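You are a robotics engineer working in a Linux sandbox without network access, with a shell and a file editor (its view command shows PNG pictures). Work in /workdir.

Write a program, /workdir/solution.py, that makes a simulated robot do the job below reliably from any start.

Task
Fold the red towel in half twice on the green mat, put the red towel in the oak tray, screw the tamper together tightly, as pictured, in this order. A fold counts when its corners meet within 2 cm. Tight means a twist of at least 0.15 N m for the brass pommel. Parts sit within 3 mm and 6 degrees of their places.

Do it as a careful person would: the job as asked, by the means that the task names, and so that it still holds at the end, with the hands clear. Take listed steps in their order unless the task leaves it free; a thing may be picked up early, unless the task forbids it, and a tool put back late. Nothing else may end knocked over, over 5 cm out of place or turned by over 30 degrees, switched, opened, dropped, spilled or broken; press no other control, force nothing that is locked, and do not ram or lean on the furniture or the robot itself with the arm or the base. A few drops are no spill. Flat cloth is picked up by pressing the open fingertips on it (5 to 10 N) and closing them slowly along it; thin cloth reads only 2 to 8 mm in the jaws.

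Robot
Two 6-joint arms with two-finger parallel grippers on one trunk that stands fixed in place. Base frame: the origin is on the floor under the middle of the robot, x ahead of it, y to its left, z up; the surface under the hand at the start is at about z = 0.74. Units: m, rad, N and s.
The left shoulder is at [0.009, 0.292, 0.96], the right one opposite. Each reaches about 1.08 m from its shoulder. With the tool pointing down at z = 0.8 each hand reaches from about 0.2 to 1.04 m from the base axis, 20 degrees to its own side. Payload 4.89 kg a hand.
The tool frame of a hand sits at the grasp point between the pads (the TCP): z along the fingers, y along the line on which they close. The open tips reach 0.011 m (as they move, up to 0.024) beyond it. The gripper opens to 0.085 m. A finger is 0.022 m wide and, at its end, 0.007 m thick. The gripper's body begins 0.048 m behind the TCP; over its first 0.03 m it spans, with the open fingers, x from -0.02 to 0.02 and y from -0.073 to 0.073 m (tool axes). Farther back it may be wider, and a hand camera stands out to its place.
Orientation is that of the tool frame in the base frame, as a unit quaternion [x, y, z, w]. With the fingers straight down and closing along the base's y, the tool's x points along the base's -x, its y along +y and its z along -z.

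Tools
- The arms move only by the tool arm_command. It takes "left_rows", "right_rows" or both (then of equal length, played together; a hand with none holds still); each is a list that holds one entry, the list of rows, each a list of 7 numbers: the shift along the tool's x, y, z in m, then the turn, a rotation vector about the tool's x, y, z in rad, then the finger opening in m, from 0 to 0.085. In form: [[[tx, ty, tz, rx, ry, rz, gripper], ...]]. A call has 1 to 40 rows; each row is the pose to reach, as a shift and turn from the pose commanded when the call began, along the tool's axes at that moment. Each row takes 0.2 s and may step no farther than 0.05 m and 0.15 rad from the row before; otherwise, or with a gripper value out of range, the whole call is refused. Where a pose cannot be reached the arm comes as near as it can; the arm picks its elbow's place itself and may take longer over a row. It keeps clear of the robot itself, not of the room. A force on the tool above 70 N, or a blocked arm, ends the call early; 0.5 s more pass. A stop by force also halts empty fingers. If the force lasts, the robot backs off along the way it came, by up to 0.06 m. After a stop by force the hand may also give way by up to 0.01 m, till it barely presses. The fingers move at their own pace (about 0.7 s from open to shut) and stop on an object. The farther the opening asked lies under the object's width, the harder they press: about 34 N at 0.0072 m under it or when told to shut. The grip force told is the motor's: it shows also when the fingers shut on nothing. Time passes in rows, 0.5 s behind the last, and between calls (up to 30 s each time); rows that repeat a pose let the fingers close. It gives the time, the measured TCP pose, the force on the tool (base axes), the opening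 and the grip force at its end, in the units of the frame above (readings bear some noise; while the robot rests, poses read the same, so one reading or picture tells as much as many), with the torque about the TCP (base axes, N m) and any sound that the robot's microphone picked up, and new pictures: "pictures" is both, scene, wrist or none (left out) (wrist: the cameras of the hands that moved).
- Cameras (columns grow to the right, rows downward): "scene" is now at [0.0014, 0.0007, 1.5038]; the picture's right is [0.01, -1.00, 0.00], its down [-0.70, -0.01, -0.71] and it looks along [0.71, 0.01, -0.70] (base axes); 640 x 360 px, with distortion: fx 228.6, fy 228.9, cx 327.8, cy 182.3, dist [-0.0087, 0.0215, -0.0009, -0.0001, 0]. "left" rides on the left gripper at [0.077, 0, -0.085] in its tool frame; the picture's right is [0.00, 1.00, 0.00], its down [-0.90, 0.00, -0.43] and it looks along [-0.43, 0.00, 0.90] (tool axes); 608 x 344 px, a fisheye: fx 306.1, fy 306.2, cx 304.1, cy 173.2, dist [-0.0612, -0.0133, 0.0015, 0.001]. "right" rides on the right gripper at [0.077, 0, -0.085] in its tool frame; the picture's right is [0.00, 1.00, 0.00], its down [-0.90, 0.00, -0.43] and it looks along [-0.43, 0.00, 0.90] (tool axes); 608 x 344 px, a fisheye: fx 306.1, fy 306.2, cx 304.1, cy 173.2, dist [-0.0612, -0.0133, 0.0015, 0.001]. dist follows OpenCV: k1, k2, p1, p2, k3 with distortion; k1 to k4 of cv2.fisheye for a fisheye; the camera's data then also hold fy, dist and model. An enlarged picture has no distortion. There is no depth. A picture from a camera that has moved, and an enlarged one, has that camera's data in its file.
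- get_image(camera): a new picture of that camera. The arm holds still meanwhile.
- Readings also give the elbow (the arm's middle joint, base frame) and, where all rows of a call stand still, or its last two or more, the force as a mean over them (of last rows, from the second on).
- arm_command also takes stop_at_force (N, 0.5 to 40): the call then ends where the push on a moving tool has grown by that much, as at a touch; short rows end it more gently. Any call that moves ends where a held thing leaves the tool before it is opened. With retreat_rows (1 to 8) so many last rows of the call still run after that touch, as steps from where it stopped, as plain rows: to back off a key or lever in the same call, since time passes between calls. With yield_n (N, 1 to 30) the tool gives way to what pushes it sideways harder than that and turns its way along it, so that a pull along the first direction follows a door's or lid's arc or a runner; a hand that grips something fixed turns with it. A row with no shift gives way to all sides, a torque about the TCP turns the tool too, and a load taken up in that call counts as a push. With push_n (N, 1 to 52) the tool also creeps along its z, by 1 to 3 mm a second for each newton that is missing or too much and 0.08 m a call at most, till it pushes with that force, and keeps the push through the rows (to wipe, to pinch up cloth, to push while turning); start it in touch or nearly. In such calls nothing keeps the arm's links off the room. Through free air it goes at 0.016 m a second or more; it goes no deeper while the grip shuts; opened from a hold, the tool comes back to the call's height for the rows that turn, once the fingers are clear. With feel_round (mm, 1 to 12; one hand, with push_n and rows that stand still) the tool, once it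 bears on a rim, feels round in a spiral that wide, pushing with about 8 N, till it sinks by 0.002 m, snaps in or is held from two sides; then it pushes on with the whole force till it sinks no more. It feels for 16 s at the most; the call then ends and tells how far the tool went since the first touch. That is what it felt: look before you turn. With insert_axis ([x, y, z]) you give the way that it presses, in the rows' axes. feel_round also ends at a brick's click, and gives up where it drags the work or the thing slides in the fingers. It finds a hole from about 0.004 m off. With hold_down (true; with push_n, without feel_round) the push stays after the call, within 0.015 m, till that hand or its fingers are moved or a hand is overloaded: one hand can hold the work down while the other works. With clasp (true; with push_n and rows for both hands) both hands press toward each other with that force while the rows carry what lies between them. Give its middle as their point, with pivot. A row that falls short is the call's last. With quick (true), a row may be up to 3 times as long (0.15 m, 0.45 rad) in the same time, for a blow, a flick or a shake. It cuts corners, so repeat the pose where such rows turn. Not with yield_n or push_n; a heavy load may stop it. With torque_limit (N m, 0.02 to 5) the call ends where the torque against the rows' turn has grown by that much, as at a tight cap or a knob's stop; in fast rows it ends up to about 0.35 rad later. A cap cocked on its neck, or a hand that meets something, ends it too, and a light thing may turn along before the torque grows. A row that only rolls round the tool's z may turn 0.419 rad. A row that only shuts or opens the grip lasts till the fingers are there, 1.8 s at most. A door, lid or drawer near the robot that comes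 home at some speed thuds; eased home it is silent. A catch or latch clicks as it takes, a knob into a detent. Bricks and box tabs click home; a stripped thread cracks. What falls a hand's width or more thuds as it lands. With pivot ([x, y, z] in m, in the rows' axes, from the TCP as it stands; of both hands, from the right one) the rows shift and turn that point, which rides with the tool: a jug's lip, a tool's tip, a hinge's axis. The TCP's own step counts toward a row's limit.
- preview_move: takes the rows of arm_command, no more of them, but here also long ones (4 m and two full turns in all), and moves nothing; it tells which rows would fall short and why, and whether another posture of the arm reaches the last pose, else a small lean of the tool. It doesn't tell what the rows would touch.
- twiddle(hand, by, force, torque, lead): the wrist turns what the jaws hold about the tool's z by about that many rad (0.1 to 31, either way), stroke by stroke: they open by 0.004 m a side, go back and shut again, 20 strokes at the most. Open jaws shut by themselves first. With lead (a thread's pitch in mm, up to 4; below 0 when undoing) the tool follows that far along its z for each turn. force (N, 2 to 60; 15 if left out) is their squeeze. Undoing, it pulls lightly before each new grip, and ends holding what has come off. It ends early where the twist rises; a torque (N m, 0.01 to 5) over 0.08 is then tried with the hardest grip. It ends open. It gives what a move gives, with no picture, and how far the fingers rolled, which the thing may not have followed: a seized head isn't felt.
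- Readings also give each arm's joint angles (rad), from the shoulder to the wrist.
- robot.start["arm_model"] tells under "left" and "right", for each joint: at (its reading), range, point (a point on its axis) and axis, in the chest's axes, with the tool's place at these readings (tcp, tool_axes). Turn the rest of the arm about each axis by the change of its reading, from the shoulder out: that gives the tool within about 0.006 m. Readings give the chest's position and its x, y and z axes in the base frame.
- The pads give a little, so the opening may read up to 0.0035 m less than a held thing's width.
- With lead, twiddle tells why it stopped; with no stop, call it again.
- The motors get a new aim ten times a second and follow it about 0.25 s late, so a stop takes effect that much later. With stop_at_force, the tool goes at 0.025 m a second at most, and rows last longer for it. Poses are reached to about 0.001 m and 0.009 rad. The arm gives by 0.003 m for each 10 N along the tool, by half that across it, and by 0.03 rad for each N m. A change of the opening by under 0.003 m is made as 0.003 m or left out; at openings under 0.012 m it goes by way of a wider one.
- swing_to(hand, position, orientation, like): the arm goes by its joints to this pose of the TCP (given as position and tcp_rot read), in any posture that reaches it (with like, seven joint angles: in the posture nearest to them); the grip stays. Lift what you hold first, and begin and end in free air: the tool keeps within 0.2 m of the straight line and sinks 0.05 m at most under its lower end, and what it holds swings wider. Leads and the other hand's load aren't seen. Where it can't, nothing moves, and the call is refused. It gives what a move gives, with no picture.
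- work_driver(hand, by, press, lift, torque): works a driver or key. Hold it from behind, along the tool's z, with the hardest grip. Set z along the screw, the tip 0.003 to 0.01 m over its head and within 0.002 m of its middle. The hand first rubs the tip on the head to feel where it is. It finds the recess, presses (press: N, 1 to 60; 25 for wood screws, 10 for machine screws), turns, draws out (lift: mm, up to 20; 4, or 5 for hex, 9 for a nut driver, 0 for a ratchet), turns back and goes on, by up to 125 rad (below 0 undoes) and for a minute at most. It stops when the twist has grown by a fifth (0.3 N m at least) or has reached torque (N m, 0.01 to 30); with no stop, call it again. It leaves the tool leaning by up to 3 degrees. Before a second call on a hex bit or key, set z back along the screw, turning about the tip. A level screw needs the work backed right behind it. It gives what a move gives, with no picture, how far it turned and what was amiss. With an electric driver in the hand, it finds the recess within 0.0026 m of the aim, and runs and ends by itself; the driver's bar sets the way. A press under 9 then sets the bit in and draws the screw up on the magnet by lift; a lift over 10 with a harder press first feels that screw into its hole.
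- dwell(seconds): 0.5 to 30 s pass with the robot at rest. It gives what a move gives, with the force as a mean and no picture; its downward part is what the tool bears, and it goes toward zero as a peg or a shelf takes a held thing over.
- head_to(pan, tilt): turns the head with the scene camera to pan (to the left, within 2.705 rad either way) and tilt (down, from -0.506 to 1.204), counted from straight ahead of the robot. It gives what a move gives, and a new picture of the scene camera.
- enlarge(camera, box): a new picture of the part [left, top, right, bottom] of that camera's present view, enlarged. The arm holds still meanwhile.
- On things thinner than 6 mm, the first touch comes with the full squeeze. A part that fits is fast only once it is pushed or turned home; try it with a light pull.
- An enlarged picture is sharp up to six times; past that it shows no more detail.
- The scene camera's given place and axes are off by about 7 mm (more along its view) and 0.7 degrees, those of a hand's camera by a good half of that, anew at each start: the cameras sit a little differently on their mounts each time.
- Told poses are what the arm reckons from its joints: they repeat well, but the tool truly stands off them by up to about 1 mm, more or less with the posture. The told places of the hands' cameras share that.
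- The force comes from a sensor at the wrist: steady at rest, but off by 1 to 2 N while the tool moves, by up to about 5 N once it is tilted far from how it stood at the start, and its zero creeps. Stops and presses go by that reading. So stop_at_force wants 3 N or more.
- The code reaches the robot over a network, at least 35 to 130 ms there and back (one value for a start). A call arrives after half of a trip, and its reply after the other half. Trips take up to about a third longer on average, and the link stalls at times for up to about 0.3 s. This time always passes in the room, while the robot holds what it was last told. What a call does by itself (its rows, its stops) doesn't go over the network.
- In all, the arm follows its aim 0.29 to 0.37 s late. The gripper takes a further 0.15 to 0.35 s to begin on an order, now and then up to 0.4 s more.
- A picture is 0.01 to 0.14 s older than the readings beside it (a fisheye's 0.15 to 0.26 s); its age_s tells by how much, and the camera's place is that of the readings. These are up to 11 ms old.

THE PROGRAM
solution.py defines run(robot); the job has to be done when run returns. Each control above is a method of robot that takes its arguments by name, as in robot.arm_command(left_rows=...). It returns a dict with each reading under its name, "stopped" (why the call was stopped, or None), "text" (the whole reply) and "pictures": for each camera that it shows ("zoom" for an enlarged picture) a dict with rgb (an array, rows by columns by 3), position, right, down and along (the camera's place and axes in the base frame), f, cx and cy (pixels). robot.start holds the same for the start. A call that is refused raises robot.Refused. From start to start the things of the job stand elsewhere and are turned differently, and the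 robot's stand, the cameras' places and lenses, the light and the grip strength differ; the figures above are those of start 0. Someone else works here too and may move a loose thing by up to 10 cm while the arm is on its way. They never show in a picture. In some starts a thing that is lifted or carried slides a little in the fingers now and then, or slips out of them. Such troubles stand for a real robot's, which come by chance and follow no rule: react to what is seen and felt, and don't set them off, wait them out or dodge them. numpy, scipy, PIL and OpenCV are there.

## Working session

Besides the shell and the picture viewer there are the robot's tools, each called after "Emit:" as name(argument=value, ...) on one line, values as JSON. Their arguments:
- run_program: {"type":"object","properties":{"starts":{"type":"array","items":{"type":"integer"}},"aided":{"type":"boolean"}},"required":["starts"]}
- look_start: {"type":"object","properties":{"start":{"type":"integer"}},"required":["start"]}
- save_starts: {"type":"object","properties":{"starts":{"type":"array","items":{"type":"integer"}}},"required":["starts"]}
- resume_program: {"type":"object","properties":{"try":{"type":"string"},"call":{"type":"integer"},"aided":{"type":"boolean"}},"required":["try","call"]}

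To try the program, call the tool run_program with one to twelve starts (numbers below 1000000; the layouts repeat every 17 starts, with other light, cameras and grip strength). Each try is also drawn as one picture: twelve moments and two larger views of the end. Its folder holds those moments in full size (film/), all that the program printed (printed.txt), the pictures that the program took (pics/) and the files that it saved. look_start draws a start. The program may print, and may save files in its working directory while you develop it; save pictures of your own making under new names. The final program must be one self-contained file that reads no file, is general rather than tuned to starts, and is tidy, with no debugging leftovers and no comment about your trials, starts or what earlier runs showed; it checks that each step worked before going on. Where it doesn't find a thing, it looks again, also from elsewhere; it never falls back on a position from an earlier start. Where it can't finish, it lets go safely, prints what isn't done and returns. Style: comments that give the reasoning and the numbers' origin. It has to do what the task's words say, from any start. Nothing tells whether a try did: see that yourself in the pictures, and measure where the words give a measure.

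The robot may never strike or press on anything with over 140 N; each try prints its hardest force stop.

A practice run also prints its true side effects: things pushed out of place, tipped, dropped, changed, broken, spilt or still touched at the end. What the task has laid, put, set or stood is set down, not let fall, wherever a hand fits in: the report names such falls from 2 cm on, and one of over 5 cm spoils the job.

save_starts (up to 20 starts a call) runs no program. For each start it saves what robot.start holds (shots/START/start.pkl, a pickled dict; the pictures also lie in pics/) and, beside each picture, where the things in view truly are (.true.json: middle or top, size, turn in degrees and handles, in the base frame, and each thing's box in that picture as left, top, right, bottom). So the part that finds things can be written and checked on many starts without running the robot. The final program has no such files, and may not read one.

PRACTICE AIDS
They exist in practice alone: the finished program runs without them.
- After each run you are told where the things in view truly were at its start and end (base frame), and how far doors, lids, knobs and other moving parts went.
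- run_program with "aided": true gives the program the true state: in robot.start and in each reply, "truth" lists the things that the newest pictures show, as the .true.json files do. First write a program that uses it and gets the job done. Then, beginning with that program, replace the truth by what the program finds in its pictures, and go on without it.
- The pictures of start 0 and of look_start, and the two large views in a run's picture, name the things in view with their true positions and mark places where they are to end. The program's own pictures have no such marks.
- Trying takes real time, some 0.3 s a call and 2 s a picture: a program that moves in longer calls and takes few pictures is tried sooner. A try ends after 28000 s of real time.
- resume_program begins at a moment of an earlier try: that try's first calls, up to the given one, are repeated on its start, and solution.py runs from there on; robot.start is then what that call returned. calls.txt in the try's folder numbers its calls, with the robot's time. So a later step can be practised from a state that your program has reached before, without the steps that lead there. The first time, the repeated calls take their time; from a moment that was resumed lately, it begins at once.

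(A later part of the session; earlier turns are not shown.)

View /workdir/m_right.png

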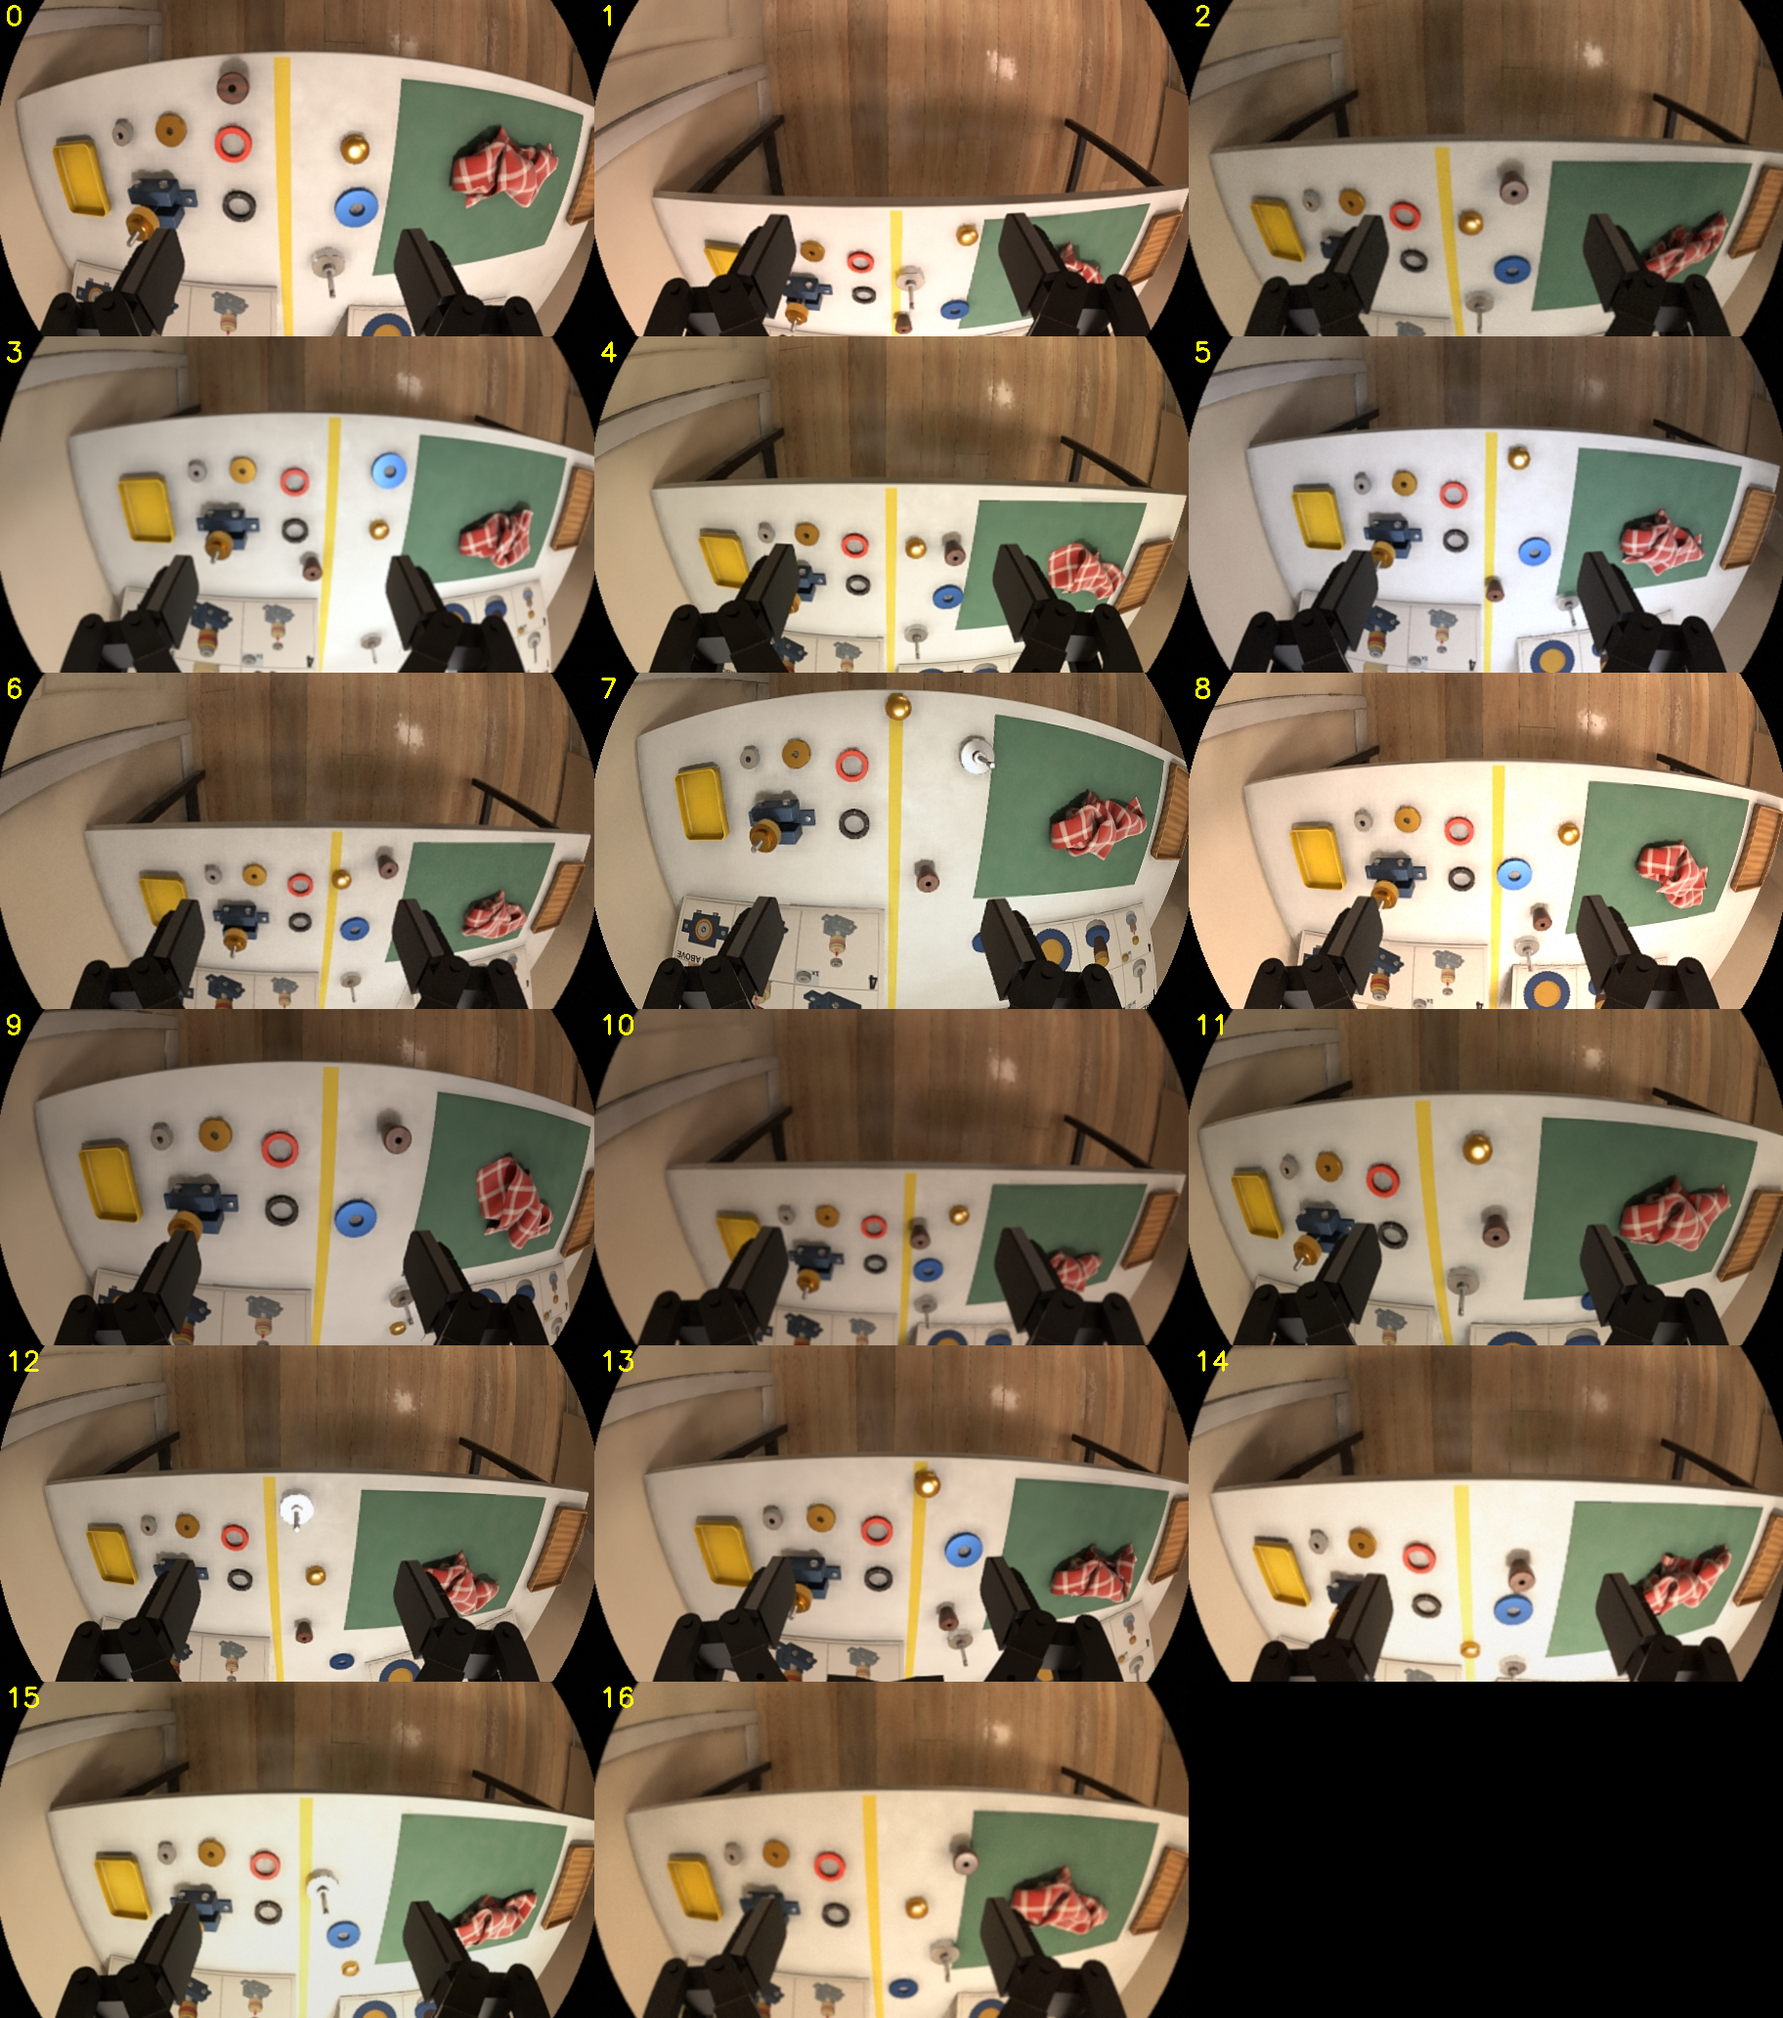

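```bash
mkdir -p /workdir/dev; cd /workdir; cat > dev/base0.py <<'EOF'
import time
import numpy as np, cv2
from scipy.spatial.transform import Rotation as Rot, Slerp

DOWN = Rot.from_quat([0,1,0,0])
def down(yaw=0., tilt=0.):
    return Rot.from_rotvec([0,0,yaw])*DOWN*Rot.from_rotvec([0,tilt,0])

class Bot:
    def __init__(s, robot):
        s.r=robot; s.last=robot.start
        s.p={h:np.array(s.last[h+'_position'],float) for h in('left','right')}
        s.R={h:Rot.from_quat(s.last[h+'_tcp_rot']) for h in('left','right')}
        s.g={h:s.last[h+'_width'] for h in('left','right')}
    def sync(s,h):
        s.p[h]=np.array(s.last[h+'_position'],float); s.R[h]=Rot.from_quat(s.last[h+'_tcp_rot'])
    def rows(s,h,path):
        out=[]
        for p,R,g in path:
            out.append([*map(float,s.R[h].inv().apply(p-s.p[h])),*map(float,(s.R[h].inv()*R).as_rotvec()),float(g)])
        return out
    def play(s,paths,**kw):
        n=len(next(iter(paths.values())))
        for i in range(0,n,40):
            a={h+'_rows':[s.rows(h,P[i:i+40])] for h,P in paths.items()}
            s.last=s.r.arm_command(**a,**(kw if i+40>=n else {k:v for k,v in kw.items() if k!='pictures'}))
            for h,P in paths.items():
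                s.p[h],s.R[h],s.g[h]=P[i:i+40][-1]
                if s.last['stopped'] or 'push_n' in kw: s.sync(h)
            if s.last['stopped']: break
        return s.last
    def move(s,goals,step=0.045,turn=0.14,hold=0,**kw):
        G={}
        n=1
        for h,(p,R,g) in goals.items():
            p=s.p[h] if p is None else np.array(p,float); R=s.R[h] if R is None else R; g=s.g[h] if g is None else g
            G[h]=(p,R,g)
            n=max(n,int(np.ceil(np.linalg.norm(p-s.p[h])/step)),int(np.ceil((s.R[h].inv()*R).magnitude()/turn)))
        paths={}
        for h,(p,R,g) in G.items():
            rv=(s.R[h].inv()*R).as_rotvec()
            paths[h]=[(s.p[h]+(p-s.p[h])*k/n,s.R[h]*Rot.from_rotvec(rv*k/n),g) for k in range(1,n+1)]+[(p,R,g)]*hold
        return s.play(paths,**kw)
    def go(s,h,p=None,R=None,g=None,**kw):
        return s.move({h:(p,R,g)},**kw)
def T(r,name):
    for t in r.get('truth',[]) if not isinstance(r.get('truth'),dict) else r['truth']['things']:
        if t['name']==name: return t
EOF
cat dev/base0.py > solution.py; cat >> solution.py <<'EOF'
def run(robot):
    b=Bot(robot)
    print(type(robot.start['truth']), robot.start['truth'])
    st=robot.start
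    tw=T(st,'red towel'); c=tw['centre']
    t0=time.time()
    b.move({'left':([0.55,0.35,1.05],down(),None),'right':([0.55,-0.45,1.05],down(),None)})
    r=robot.enlarge(camera='scene',box=[290,80,410,165])
    print({k:v for k,v in r['pictures']['zoom'].items() if k!='rgb'}, r['pictures']['zoom']['rgb'].shape)
    print(r['text'])
    r=robot.enlarge(camera='scene',box=[280,150,400,215])
    r=b.go('left',[c[0]-0.03,c[1],0.95],down(),pictures='wrist')
    print(r['text'])
    r=b.go('left',[c[0]+0.03,c[1],0.95],down(0,0.44),pictures='both')
    print(r['text'])
    r=robot.enlarge(camera='left',box=[180,60,430,290])
    print({k:v for k,v in r['pictures']['zoom'].items() if k!='rgb'}, r['pictures']['zoom']['rgb'].shape)
    b.go('left',[0.55,0.35,1.05],down())
    for n in ['tamping disc','blue levelling collar','walnut tamper grip','brass pommel']:
        c=T(st,n)['centre']
        r=b.go('right',[c[0]-0.0,c[1],0.87],down(),pictures='wrist')
        r=robot.enlarge(camera='right',box=[240,130,370,260])
    print(time.time()-t0)
EOF
```

```text
(no output)
```

Emit:
run_program(starts=[0], aided=true)

```text
start 0: the program ran to its end; ended at 22 s after 15 calls; force stops 0; side effects: none; picture: runs/002_start0/film.png
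truly, at the start (base frame, m): red towel middle [0.752, -0.069, 0.759], its own corners [[0.696, -0.089, 0.743], [0.788, -0.161, 0.748], [0.823, -0.126, 0.743], [0.709, 0.045, 0.743]], 23% lying open; green mat top [0.795, -0.045, 0.742], turned -90.0 degrees; towel tray top [0.775, 0.306, 0.746], turned -90.0 degrees; tamping disc middle [0.908, -0.333, 0.777], turned -94.0 degrees; blue levelling collar middle [0.813, -0.302, 0.745], turned 6.0 degrees; walnut tamper grip middle [0.654, -0.443, 0.758], turned -44.0 degrees; brass pommel middle [0.731, -0.312, 0.749], turned -172.0 degrees; new seal middle [0.725, -0.453, 0.745], turned -90.0 degrees; cracked seal middle [0.81, -0.453, 0.745], turned -90.0 degrees; brass crown disc middle [0.705, -0.531, 0.745], turned -90.0 degrees; knurled nut middle [0.705, -0.603, 0.748], turned -90.0 degrees; yellow tray middle [0.77, -0.71, 0.751], turned -90.0 degrees; oak tray middle [0.775, 0.306, 0.754], turned -90.0 degrees
truly, at the end (base frame, m): red towel middle [0.752, -0.069, 0.759], its own corners [[0.696, -0.089, 0.743], [0.788, -0.161, 0.748], [0.823, -0.126, 0.743], [0.709, 0.045, 0.743]], 23% lying open; towel tray top [0.775, 0.306, 0.746], turned -90.0 degrees; tamping disc middle [0.908, -0.333, 0.777], turned -94.0 degrees; blue levelling collar middle [0.813, -0.302, 0.745], turned 6.0 degrees; walnut tamper grip middle [0.654, -0.443, 0.758], turned -44.0 degrees; brass pommel middle [0.731, -0.312, 0.749], turned -172.0 degrees; new seal middle [0.725, -0.453, 0.745], turned -90.0 degrees; cracked seal middle [0.81, -0.453, 0.745], turned -90.0 degrees; brass crown disc middle [0.705, -0.531, 0.745], turned -90.0 degrees; knurled nut middle [0.705, -0.603, 0.748], turned -90.0 degrees; oak tray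 middle [0.775, 0.306, 0.754], turned -90.0 degrees; yellow tray middle [0.77, -0.71, 0.751], turned -90.0 degrees; leaflet middle [1.059, -0.62, 0.873], turned -90.0 degrees
74, 0.762]}, {'name': 'oak tray', 'centre': [0.775, 0.306, 0.754], 'size': [0.172, 0.228, 0.028], 'yaw': -90.0, 'tilt': 0, 'foot_top_z': [0.74, 0.768]}]
{'position': array([1.3000e-03, 8.0000e-04, 1.5038e+00]), 'right': array([ 0.0087, -1.    ,  0.    ]), 'down': array([-0.7025, -0.0061, -0.7116]), 'along': array([ 0.7116,  0.0062, -0.7026]), 'f': 965.3, 'cx': 226.0, 'cy': 431.1, 'age_s': 0.052} (358, 640, 3)
4.22 times; it has an f, cx and cy of its own
clock: 5.6
left_position: [0.7213, -0.0694, 0.9496]
left_tcp_rot: [0.0, 1.0, 0.001, 0.0]
left_wrist_force: [0.1, 0.3, -0.5]
left_torque: [-0.04, 0.01, -0.01]
left_width: 0.085
left_grip_force: 0.0
left_joint angles: [0.475, 0.86, 0.0, 0.827, 1.686, 1.573, 0.473]
left_elbow: [0.3441, 0.2672, 1.2368]
right_position: [0.5499, -0.4498, 1.0498]
right_tcp_rot: [0.0, 1.0, 0.0, 0.001]
right_wrist_force: [0.6, 0.1, 0.4]
right_torque: [-0.01, 0.11, 0.01]
right_width: 0.085
right_grip_force: 0.0
right_joint angles: [-0.337, -0.021, 0.0, 1.833, 1.813, 1.571, -0.337]
right_elbow: [0.0541, -0.41, 1.3851]
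left joints allow a turn about the tool's z of: [3.491, -2.443]
chest position: [0.0001, 0.0001, 0.9602]
chest axes: [[1.0, -0.0001, 0.0], [0.0001, 1.0, 0.0], [0.0, 0.0, 1.0]]
head pan, tilt: [0.009, 0.778]
clock: 7.1
left_position: [0.75, -0.0682, 0.9499]
left_tcp_rot: [0.0, 0.994, -0.001, -0.106]
left_wrist_force: [0.2, 0.0, 0.1]
left_torque: [0.0, 0.02, -0.02]
left_width: 0.085
left_grip_force: 0.1
left_joint angles: [0.431, 1.241, 0.0, 0.051, 1.1, 1.482, 0.422]
left_elbow: [0.422, 0.2461, 1.0979]
left hand out of reach, approached as far as the arm can: row 3 (row 3: joint 3 at its end (1 is at the shoulder); short by 0.017 m and 0.122 rad)
right_position: [0.5498, -0.4497, 1.0499]
right_tcp_rot: [0.0, 1.0, 0.0, 0.001]
right_wrist_force: [0.2, 0.9, 0.7]
right_torque: [-0.12, 0.03, 0.02]
right_width: 0.085
right_grip_force: 0.1
right_joint angles: [-0.337, -0.021, 0.0, 1.833, 1.813, 1.571, -0.337]
right_elbow: [0.0541, -0.41, 1.3851]
left joints allow a turn about the tool's z of: [3.491, -2.618]
chest position: [0.0, 0.0001, 0.9602]
chest axes: [[1.0, 0.0, 0.0001], [0.0, 1.0, 0.0], [-0.0001, 0.0, 1.0]]
head pan, tilt: [0.009, 0.778]
{'position': array([ 0.6933, -0.0676,  1.0476]), 'right': array([ 9.e-04,  1.e+00, -3.e-04]), 'down': array([ 9.734e-01, -8.000e-04,  2.291e-01]), 'along': array([ 2.291e-01, -5.000e-04, -9.734e-01]), 'f': 647.9, 'cx': 301.3, 'cy': 298.9, 'age_s': 0.189} (608, 608, 3)
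30.428346872329712
```

```bash
cd /workdir; ls -R | grep -v shots | head -80
```

```text
.:
dev
m_right.png
m_scene.png
pics
runs
solution.py
start0

./dev:
base0.py

./pics:

./runs:
002_start0

./runs/002_start0:
calls.txt
film
film.png
pics
printed.txt
solution.py

./runs/002_start0/film:
00_0s.png
01_0s.png
02_6s.png
03_6s.png
04_7s.png
05_7s.png
06_14s.png
07_14s.png
08_21s.png
09_21s.png
10_22s.png
11_22s.png

./runs/002_start0/pics:
000_left.json
000_left.png
000_right.json
000_right.png
000_scene.json
000_scene.png
002_zoom.json
002_zoom.png
003_zoom.json
003_zoom.png
004_left.json
004_left.png
006_left.json
006_left.png
006_scene.json
006_scene.png
007_zoom.json
007_zoom.png
009_right.json
009_right.png
011_zoom.json
011_zoom.png
012_right.json
012_right.png
013_zoom.json
013_zoom.png
014_right.json
014_right.png
015_zoom.json
015_zoom.png
016_right.json
016_right.png
018_zoom.json
018_zoom.png

0
1
10
11
12
```

```bash
cd /workdir; cat runs/002_start0/calls.txt | cut -c1-200; cat > dev/mont.py <<'EOF'
import sys,cv2,numpy as np,os
def mont(files,out,cols=3,w=608):
    ims=[]
    for f in files:
        im=cv2.imread(f) if isinstance(f,str) else f
        im=cv2.resize(im,(w,int(im.shape[0]*w/im.shape[1])),interpolation=cv2.INTER_AREA if im.shape[1]>w else cv2.INTER_CUBIC)
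        if isinstance(f,str): cv2.putText(im,os.path.basename(f)[:-4],(4,16),0,0.55,(0,255,255),1)
        ims.append(im)
    rows=[]
    for i in range(0,len(ims),cols):
        r=ims[i:i+cols]; h=max(x.shape[0] for x in r)
        r=[np.pad(x,((0,h-x.shape[0]),(0,0),(0,0))) for x in r]
        while len(r)<cols: r.append(r[0]*0)
        rows.append(np.hstack(r))
    cv2.imwrite(out,np.vstack(rows))
if __name__=='__main__':
    mont(sys.argv[4:],sys.argv[1],int(sys.argv[2]),int(sys.argv[3]))
EOF
P=runs/002_start0/pics; python3 dev/mont.py m.png 2 800 $P/002_zoom.png $P/003_zoom.png $P/004_left.png $P/007_zoom.png;  python3 dev/mont.py m2.png 4 450 $P/0{09,12,14,16}_right.png $P/0{11,13,15,18}_zoom.png
```

```text
1 2.2 s arm_command
2 2.3 s enlarge
3 2.4 s enlarge
4 5.6 s arm_command
5 7.1 s arm_command
6 7.2 s enlarge
7 10.5 s arm_command
8 14.3 s arm_command
9 14.4 s enlarge
10 16.8 s arm_command
11 16.9 s enlarge
12 18.7 s arm_command
13 18.8 s enlarge
14 21.4 s arm_command
15 21.5 s enlarge
```

View /workdir/m.png

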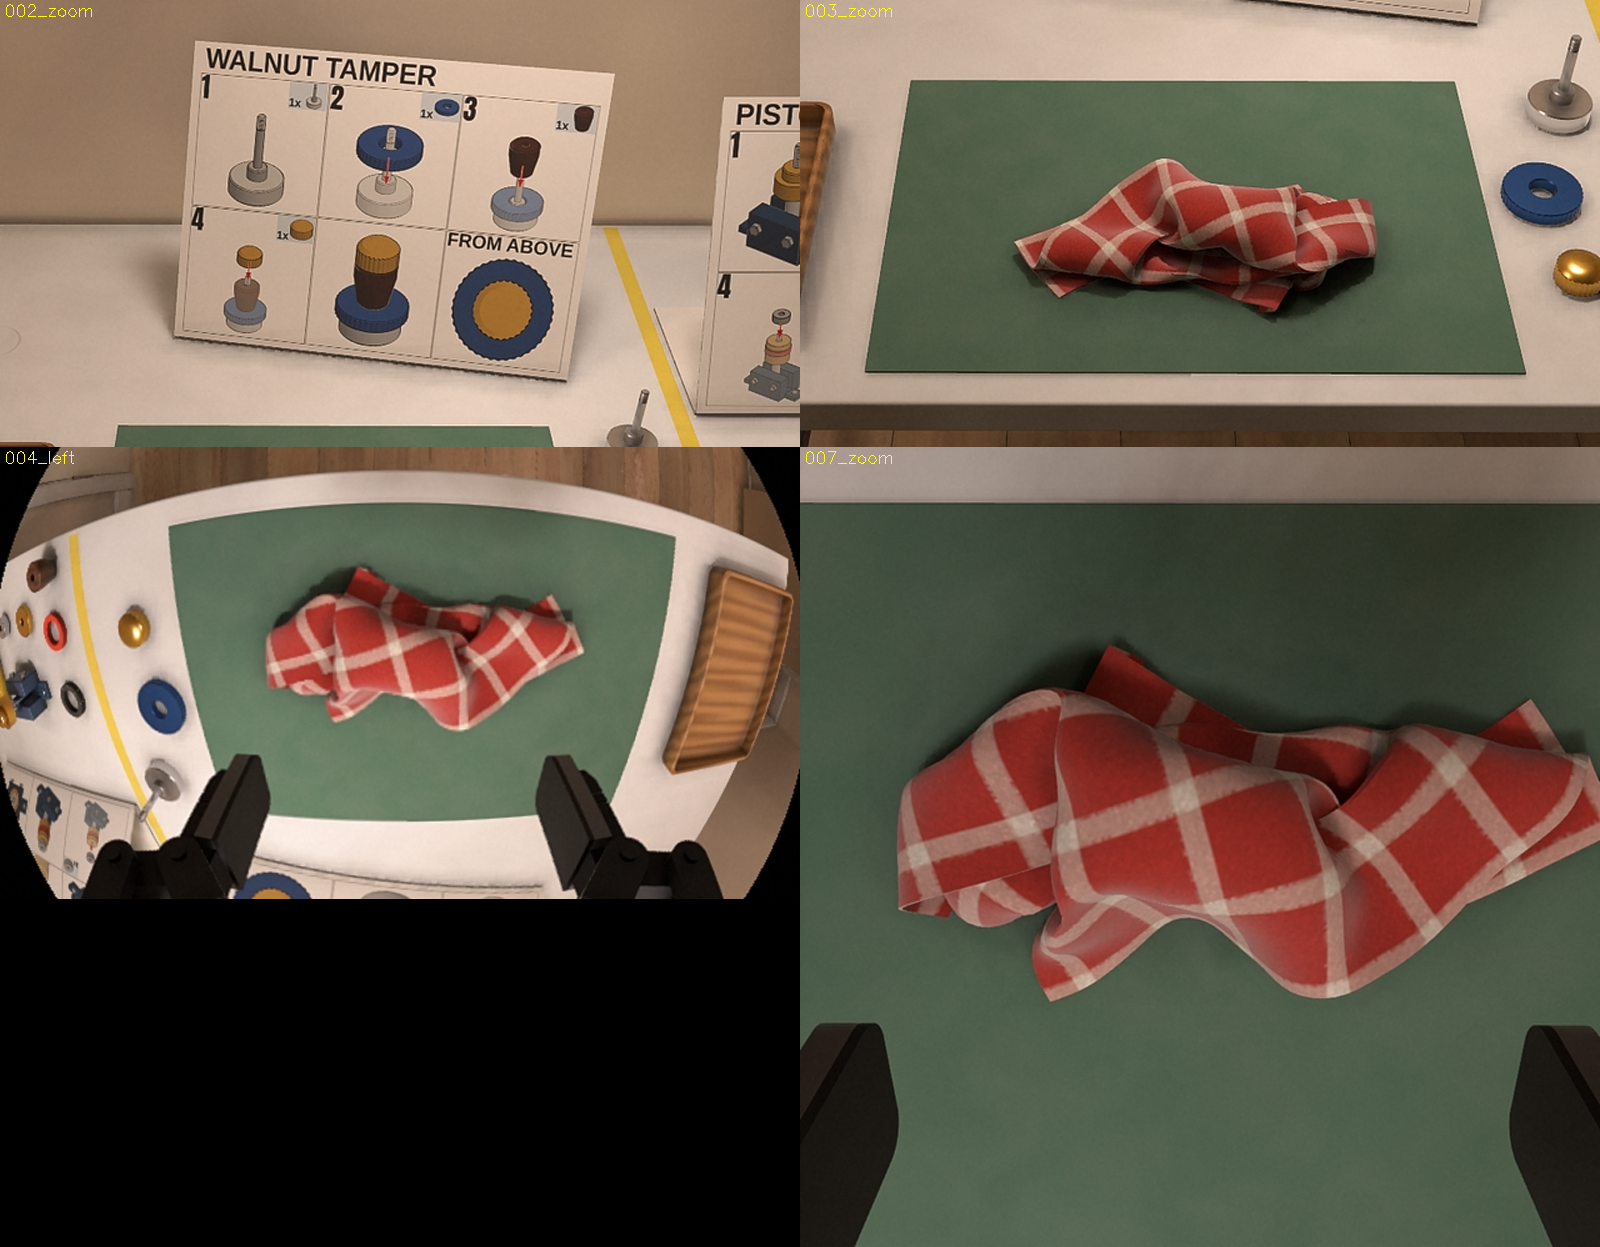

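View /workdir/m2.png

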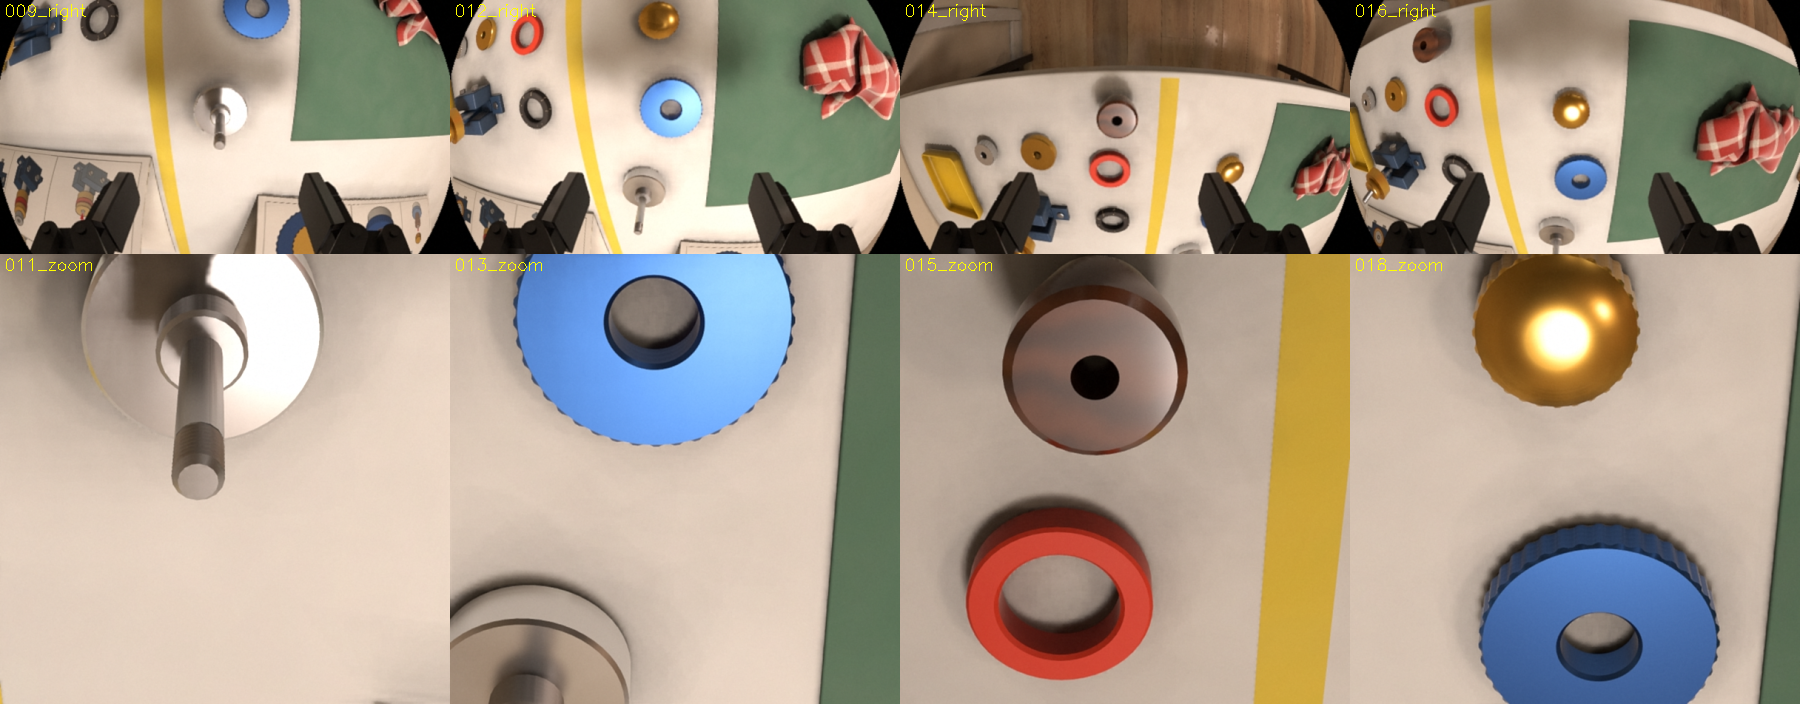

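```bash
cd /workdir; cat > dev/kin.py <<'EOF'
import numpy as np, pickle
from scipy.spatial.transform import Rotation as Rot
class Arm:
    def __init__(s,m,chest=np.array([0,0,0.96])):
        s.idx=[i for i,a in enumerate(m['axis']) if np.linalg.norm(a)>0.5]
        s.q0=np.array(m['at'])[s.idx]; s.rng=np.array(m['range'])[s.idx]
        s.pt=np.array(m['point'])[s.idx]+chest; s.ax=np.array(m['axis'])[s.idx]; s.ax/=np.linalg.norm(s.ax,axis=1)[:,None]
        s.tcp=np.array(m['tcp'])+chest; s.R=Rot.from_matrix(np.array(m['tool_axes']).T).as_matrix()
    def fk(s,q):
        R=np.eye(3); t=np.zeros(3); P=[];A=[]
        Rs=Rot.from_rotvec(s.ax*(q-s.q0)[:,None]).as_matrix()
        for i in range(6):
            P.append(R@s.pt[i]+t); A.append(R@s.ax[i])
            t=t+R@(s.pt[i]-Rs[i]@s.pt[i]); R=R@Rs[i]
        return R@s.tcp+t,R@s.R,np.array(P),np.array(A)
    def ik(s,p,R,q=None):
        q=(s.q0 if q is None else q).copy(); R=R.as_matrix()
        for _ in range(60):
            pp,RR,P,A=s.fk(q)
            e=np.r_[p-pp,0.3*Rot.from_matrix(R@RR.T).as_rotvec()]
            if np.linalg.norm(e)<2e-4: return q
            J=np.vstack([np.cross(A,pp-P).T,0.3*A.T])
            d=np.linalg.solve(J.T@J+1e-4*np.eye(6),J.T@e); d*=min(1,0.4/np.abs(d).max())
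            q=np.clip(q+d,s.rng[:,0],s.rng[:,1])
        return None
DOWN = Rot.from_quat([0,1,0,0])
def load(i=0):
    s=pickle.load(open(f'/workdir/shots/{i}/start.pkl','rb'))
    return {h:Arm(s['arm_model'][h]) for h in('left','right')}
if __name__=='__main__':
    A=load()
    for z in (0.765,0.85,0.95,1.05,1.15):
        print('z',z)
        for h in A:
            out=[]
            for y in np.arange(-0.5,0.41,0.1):
                best=0;q=None
                for x in np.arange(0.4,1.2,0.01):
                    q2=A[h].ik(np.array([x,y,z]),DOWN,q)
                    if q2 is not None and q2[2]>0.15: best=x;q=q2
                    elif best: break
                out.append(f'{y:.1f}:{best:.2f}')
            print(' ',h,*out)
EOF
python3 dev/kin.py
cat dev/base0.py > solution.py; cat >> solution.py <<'EOF'
def run(robot):
    b=Bot(robot)
    st=robot.start
    def tw(r=None):
        t=T(r or b.last,'red towel'); print(round(time.time()-t0),(r or b.last)['clock'],t and (t['own_corners'],t['lies_open'],t['top_z'])); return t
    t0=time.time()
    t=tw(); C=np.array(t['own_corners'])
    b.move({'left':([0.55,0.35,1.05],down(),None),'right':([0.55,-0.45,1.05],down(),None)})
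    robot.enlarge(camera='scene',box=[312,95,390,160])
    c=C[3]+[0.012,-0.003,0]
    b.go('left',[c[0],c[1],0.80],down(np.pi/2),0.04)
    b.go('left',[c[0],c[1],0.772],pictures='wrist')
    r=b.go('left',[c[0],c[1],0.755],stop_at_force=5); print(r['text'])
    p=b.p['left'];R=b.R['left']
    r=b.play({'left':[(p,R,0.04)]*3+[(p,R,g) for g in np.linspace(0.035,0,8)]+[(p,R,0)]*2},push_n=7,pictures='wrist'); print(r['text']); tw()
    b.g['left']=0
    r=b.go('left',[c[0],c[1],0.82],pictures='both'); print(r['text']); tw()
    r=b.go('left',[0.72,0.0,1.15],step=0.03); print(r['text']); tw()
    r=robot.dwell(seconds=1); tw(r)
    r=robot.enlarge(camera='scene',box=[260,60,400,210]); tw(r)
    r=robot.dwell(seconds=3); tw(r)
    r=robot.get_image(camera='left'); tw(r)
    r=robot.get_image(camera='right'); tw(r)
EOF
```

```text
z 0.765
  left -0.5:0.00 -0.4:0.48 -0.3:0.63 -0.2:0.74 -0.1:0.82 -0.0:0.88 0.1:0.92 0.2:0.95 0.3:0.97 0.4:0.98
  right -0.5:0.97 -0.4:0.98 -0.3:0.97 -0.2:0.95 -0.1:0.92 -0.0:0.88 0.1:0.82 0.2:0.74 0.3:0.63 0.4:0.48
z 0.85
  left -0.5:0.00 -0.4:0.46 -0.3:0.62 -0.2:0.73 -0.1:0.81 -0.0:0.87 0.1:0.91 0.2:0.94 0.3:0.96 0.4:0.97
  right -0.5:0.97 -0.4:0.97 -0.3:0.96 -0.2:0.94 -0.1:0.91 -0.0:0.87 0.1:0.81 0.2:0.73 0.3:0.62 0.4:0.46
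z 0.95
  left -0.5:0.00 -0.4:0.40 -0.3:0.58 -0.2:0.70 -0.1:0.78 -0.0:0.84 0.1:0.89 0.2:0.92 0.3:0.94 0.4:0.95
  right -0.5:0.94 -0.4:0.95 -0.3:0.94 -0.2:0.92 -0.1:0.89 -0.0:0.84 0.1:0.78 0.2:0.70 0.3:0.58 0.4:0.40
z 1.05
  left -0.5:0.00 -0.4:0.00 -0.3:0.52 -0.2:0.64 -0.1:0.73 -0.0:0.80 0.1:0.85 0.2:0.88 0.3:0.90 0.4:0.91
  right -0.5:0.91 -0.4:0.91 -0.3:0.90 -0.2:0.88 -0.1:0.85 -0.0:0.80 0.1:0.73 0.2:0.64 0.3:0.52 0.4:0.00
z 1.15
  left -0.5:0.00 -0.4:0.00 -0.3:0.41 -0.2:0.56 -0.1:0.67 -0.0:0.74 0.1:0.79 0.2:0.83 0.3:0.85 0.4:0.86
  right -0.5:0.85 -0.4:0.86 -0.3:0.85 -0.2:0.83 -0.1:0.79 -0.0:0.74 0.1:0.67 0.2:0.56 0.3:0.41 0.4:0.00
```

Emit:
run_program(starts=[0], aided=true)

```text
start 0: the program crashed; ended at 23 s after 10 calls; force stops 0; side effects: bar towel is still touched; picture: runs/003_start0/film.png
truly, at the start (base frame, m): red towel middle [0.752, -0.069, 0.759], its own corners [[0.696, -0.089, 0.743], [0.788, -0.161, 0.748], [0.823, -0.126, 0.743], [0.709, 0.045, 0.743]], 23% lying open; green mat top [0.795, -0.045, 0.742], turned -90.0 degrees; towel tray top [0.775, 0.306, 0.746], turned -90.0 degrees; tamping disc middle [0.908, -0.333, 0.777], turned -94.0 degrees; blue levelling collar middle [0.813, -0.302, 0.745], turned 6.0 degrees; walnut tamper grip middle [0.654, -0.443, 0.758], turned -44.0 degrees; brass pommel middle [0.731, -0.312, 0.749], turned -172.0 degrees; new seal middle [0.725, -0.453, 0.745], turned -90.0 degrees; cracked seal middle [0.81, -0.453, 0.745], turned -90.0 degrees; brass crown disc middle [0.705, -0.531, 0.745], turned -90.0 degrees; knurled nut middle [0.705, -0.603, 0.748], turned -90.0 degrees; yellow tray middle [0.77, -0.71, 0.751], turned -90.0 degrees; oak tray middle [0.775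, 0.306, 0.754], turned -90.0 degrees
truly, at the end (base frame, m): red towel middle [0.717, -0.017, 0.994], its own corners [[0.731, -0.041, 0.89], [0.685, -0.053, 0.836], [0.759, 0.003, 0.914], [0.69, 0.049, 1.063]], 15% lying open; green mat top [0.795, -0.045, 0.742], turned -90.0 degrees; towel tray top [0.775, 0.306, 0.746], turned -90.0 degrees; tamping disc middle [0.908, -0.333, 0.777], turned -94.0 degrees; blue levelling collar middle [0.813, -0.302, 0.745], turned 6.0 degrees; walnut tamper grip middle [0.654, -0.443, 0.758], turned -44.0 degrees; brass pommel middle [0.731, -0.312, 0.749], turned -172.0 degrees; new seal middle [0.725, -0.453, 0.745], turned -90.0 degrees; brass crown disc middle [0.705, -0.531, 0.745], turned -90.0 degrees; knurled nut middle [0.705, -0.603, 0.748], turned -90.0 degrees; cracked seal middle [0.81, -0.453, 0.745], turned -90.0 degrees
idth: 0.002
left_grip_force: 34.2
left_joint angles: [0.342, 0.81, 0.0, 1.281, 2.094, 1.567, 1.916]
left_elbow: [0.3481, 0.31, 1.2531]
right_position: [0.55, -0.4496, 1.0497]
right_tcp_rot: [0.0, 1.0, 0.0, 0.001]
right_wrist_force: [0.0, 0.8, 0.8]
right_torque: [-0.12, 0.02, 0.01]
right_width: 0.085
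right_grip_force: 0.1
right_joint angles: [-0.337, -0.021, 0.0, 1.833, 1.813, 1.571, -0.337]
right_elbow: [0.0537, -0.4109, 1.3848]
left joints allow a turn about the tool's z of: [4.887, -1.047]
chest position: [0.0001, 0.0001, 0.9602]
chest axes: [[1.0, 0.0, 0.0], [0.0, 1.0, 0.0], [0.0, 0.0, 1.0]]
head pan, tilt: [0.009, 0.778]
56 18.4 ([[0.696, -0.089, 0.743], [0.788, -0.16, 0.748], [0.822, -0.126, 0.743], [0.701, 0.056, 0.745]], 0.21, 0.805)
clock: 21.6
left_position: [0.7214, -0.0009, 1.1458]
left_tcp_rot: [0.708, -0.706, 0.002, 0.001]
left_wrist_force: [-0.1, -0.5, -0.7]
left_torque: [0.07, 0.0, -0.03]
left_width: 0.002
left_grip_force: 33.9
left_joint angles: [0.394, 0.787, 0.0, 0.454, 1.243, 1.567, 1.969]
left_elbow: [0.335, 0.2981, 1.26]
right_position: [0.5501, -0.4496, 1.0496]
right_tcp_rot: [0.0, 1.0, -0.001, 0.001]
right_wrist_force: [0.2, 0.9, 0.7]
right_torque: [-0.13, 0.05, 0.02]
right_width: 0.085
right_grip_force: 0.0
right_joint angles: [-0.337, -0.021, 0.0, 1.833, 1.813, 1.571, -0.337]
right_elbow: [0.0539, -0.41, 1.385]
left joints allow a turn about the tool's z of: [4.887, -1.047]
chest position: [0.0002, 0.0001, 0.9602]
chest axes: [[1.0, 0.0, -0.0001], [0.0, 1.0, 0.0], [0.0001, 0.0, 1.0]]
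head pan, tilt: [0.009, 0.778]
66 21.6 ([[0.728, -0.039, 0.89], [0.681, -0.044, 0.836], [0.758, 0.002, 0.913], [0.691, 0.05, 1.063]], 0.14, 1.134)
70 23.2 ([[0.732, -0.04, 0.89], [0.685, -0.055, 0.836], [0.759, 0.003, 0.914], [0.69, 0.05, 1.064]], 0.15, 1.135)
Traceback (most recent call last):
  File "solution.py", line 68, in run
    r=robot.enlarge(camera='scene',box=[260,60,400,210]); tw(r)
                                                          ~~^^^
  File "solution.py", line 53, in tw
    t=T(r or b.last,'red towel'); print(round(time.time()-t0),(r or b.last)['clock'],t and (t['own_corners'],t['lies_open'],t['top_z'])); return t
                                                              ~~~~~~~~~~~~~^^^^^^^^^
KeyError: 'clock'
```

```bash
cd /workdir; R=$(ls -d runs/* | tail -1); echo $R; grep -v -E "^(right_|chest|head|left_elbow|left_joint|left joints)" $R/printed.txt; ls $R/pics; python3 dev/mont.py m.png 3 640 $(ls $R/pics/*.png | tail -n +4)
```

```text
runs/003_start0
0 0.0 ([[0.696, -0.089, 0.743], [0.788, -0.161, 0.748], [0.823, -0.126, 0.743], [0.709, 0.045, 0.743]], 0.23, 0.799)
clock: 8.1
left_position: [0.721, 0.0414, 0.7686]
left_tcp_rot: [0.707, -0.707, 0.0, -0.001]
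left_wrist_force: [-0.4, 0.6, 2.0]
left_torque: [-0.04, 0.0, 0.0]
left_width: 0.0406
left_grip_force: 0.2
stopped in row 1 (left hand): the force on the tool changed by as much as was asked; the commanded pose now lies on the row's line, as far along as the tool got
clock: 16.5
left_position: [0.7221, 0.0416, 0.77]
left_tcp_rot: [0.708, -0.706, 0.004, -0.001]
left_wrist_force: [2.8, 0.5, 6.8]
left_mean force: [2.3, 0.28, 6.96]
left_torque: [-0.01, 0.0, -0.01]
left_width: 0.007
left_grip_force: 10.6
48 16.5 ([[0.696, -0.089, 0.743], [0.789, -0.161, 0.748], [0.823, -0.126, 0.743], [0.709, 0.045, 0.742]], 0.22, 0.798)
clock: 18.4
left_position: [0.72, 0.0415, 0.8164]
left_tcp_rot: [0.708, -0.706, 0.002, 0.001]
left_wrist_force: [0.2, 0.0, -0.5]
left_torque: [-0.04, 0.02, -0.01]
left_width: 0.002
left_grip_force: 34.2
56 18.4 ([[0.696, -0.089, 0.743], [0.788, -0.16, 0.748], [0.822, -0.126, 0.743], [0.701, 0.056, 0.745]], 0.21, 0.805)
clock: 21.6
left_position: [0.7214, -0.0009, 1.1458]
left_tcp_rot: [0.708, -0.706, 0.002, 0.001]
left_wrist_force: [-0.1, -0.5, -0.7]
left_torque: [0.07, 0.0, -0.03]
left_width: 0.002
left_grip_force: 33.9
66 21.6 ([[0.728, -0.039, 0.89], [0.681, -0.044, 0.836], [0.758, 0.002, 0.913], [0.691, 0.05, 1.063]], 0.14, 1.134)
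70 23.2 ([[0.732, -0.04, 0.89], [0.685, -0.055, 0.836], [0.759, 0.003, 0.914], [0.69, 0.05, 1.064]], 0.15, 1.135)
Traceback (most recent call last):
  File "solution.py", line 68, in run
    r=robot.enlarge(camera='scene',box=[260,60,400,210]); tw(r)
                                                          ~~^^^
  File "solution.py", line 53, in tw
    t=T(r or b.last,'red towel'); print(round(time.time()-t0),(r or b.last)['clock'],t and (t['own_corners'],t['lies_open'],t['top_z'])); return t
                                                              ~~~~~~~~~~~~~^^^^^^^^^
KeyError: 'clock'
000_left.json
000_left.png
000_right.json
000_right.png
000_scene.json
000_scene.png
002_zoom.json
002_zoom.png
005_left.json
005_left.png
007_left.json
007_left.png
009_left.json
009_left.png
009_scene.json
009_scene.png
012_zoom.json
012_zoom.png
```

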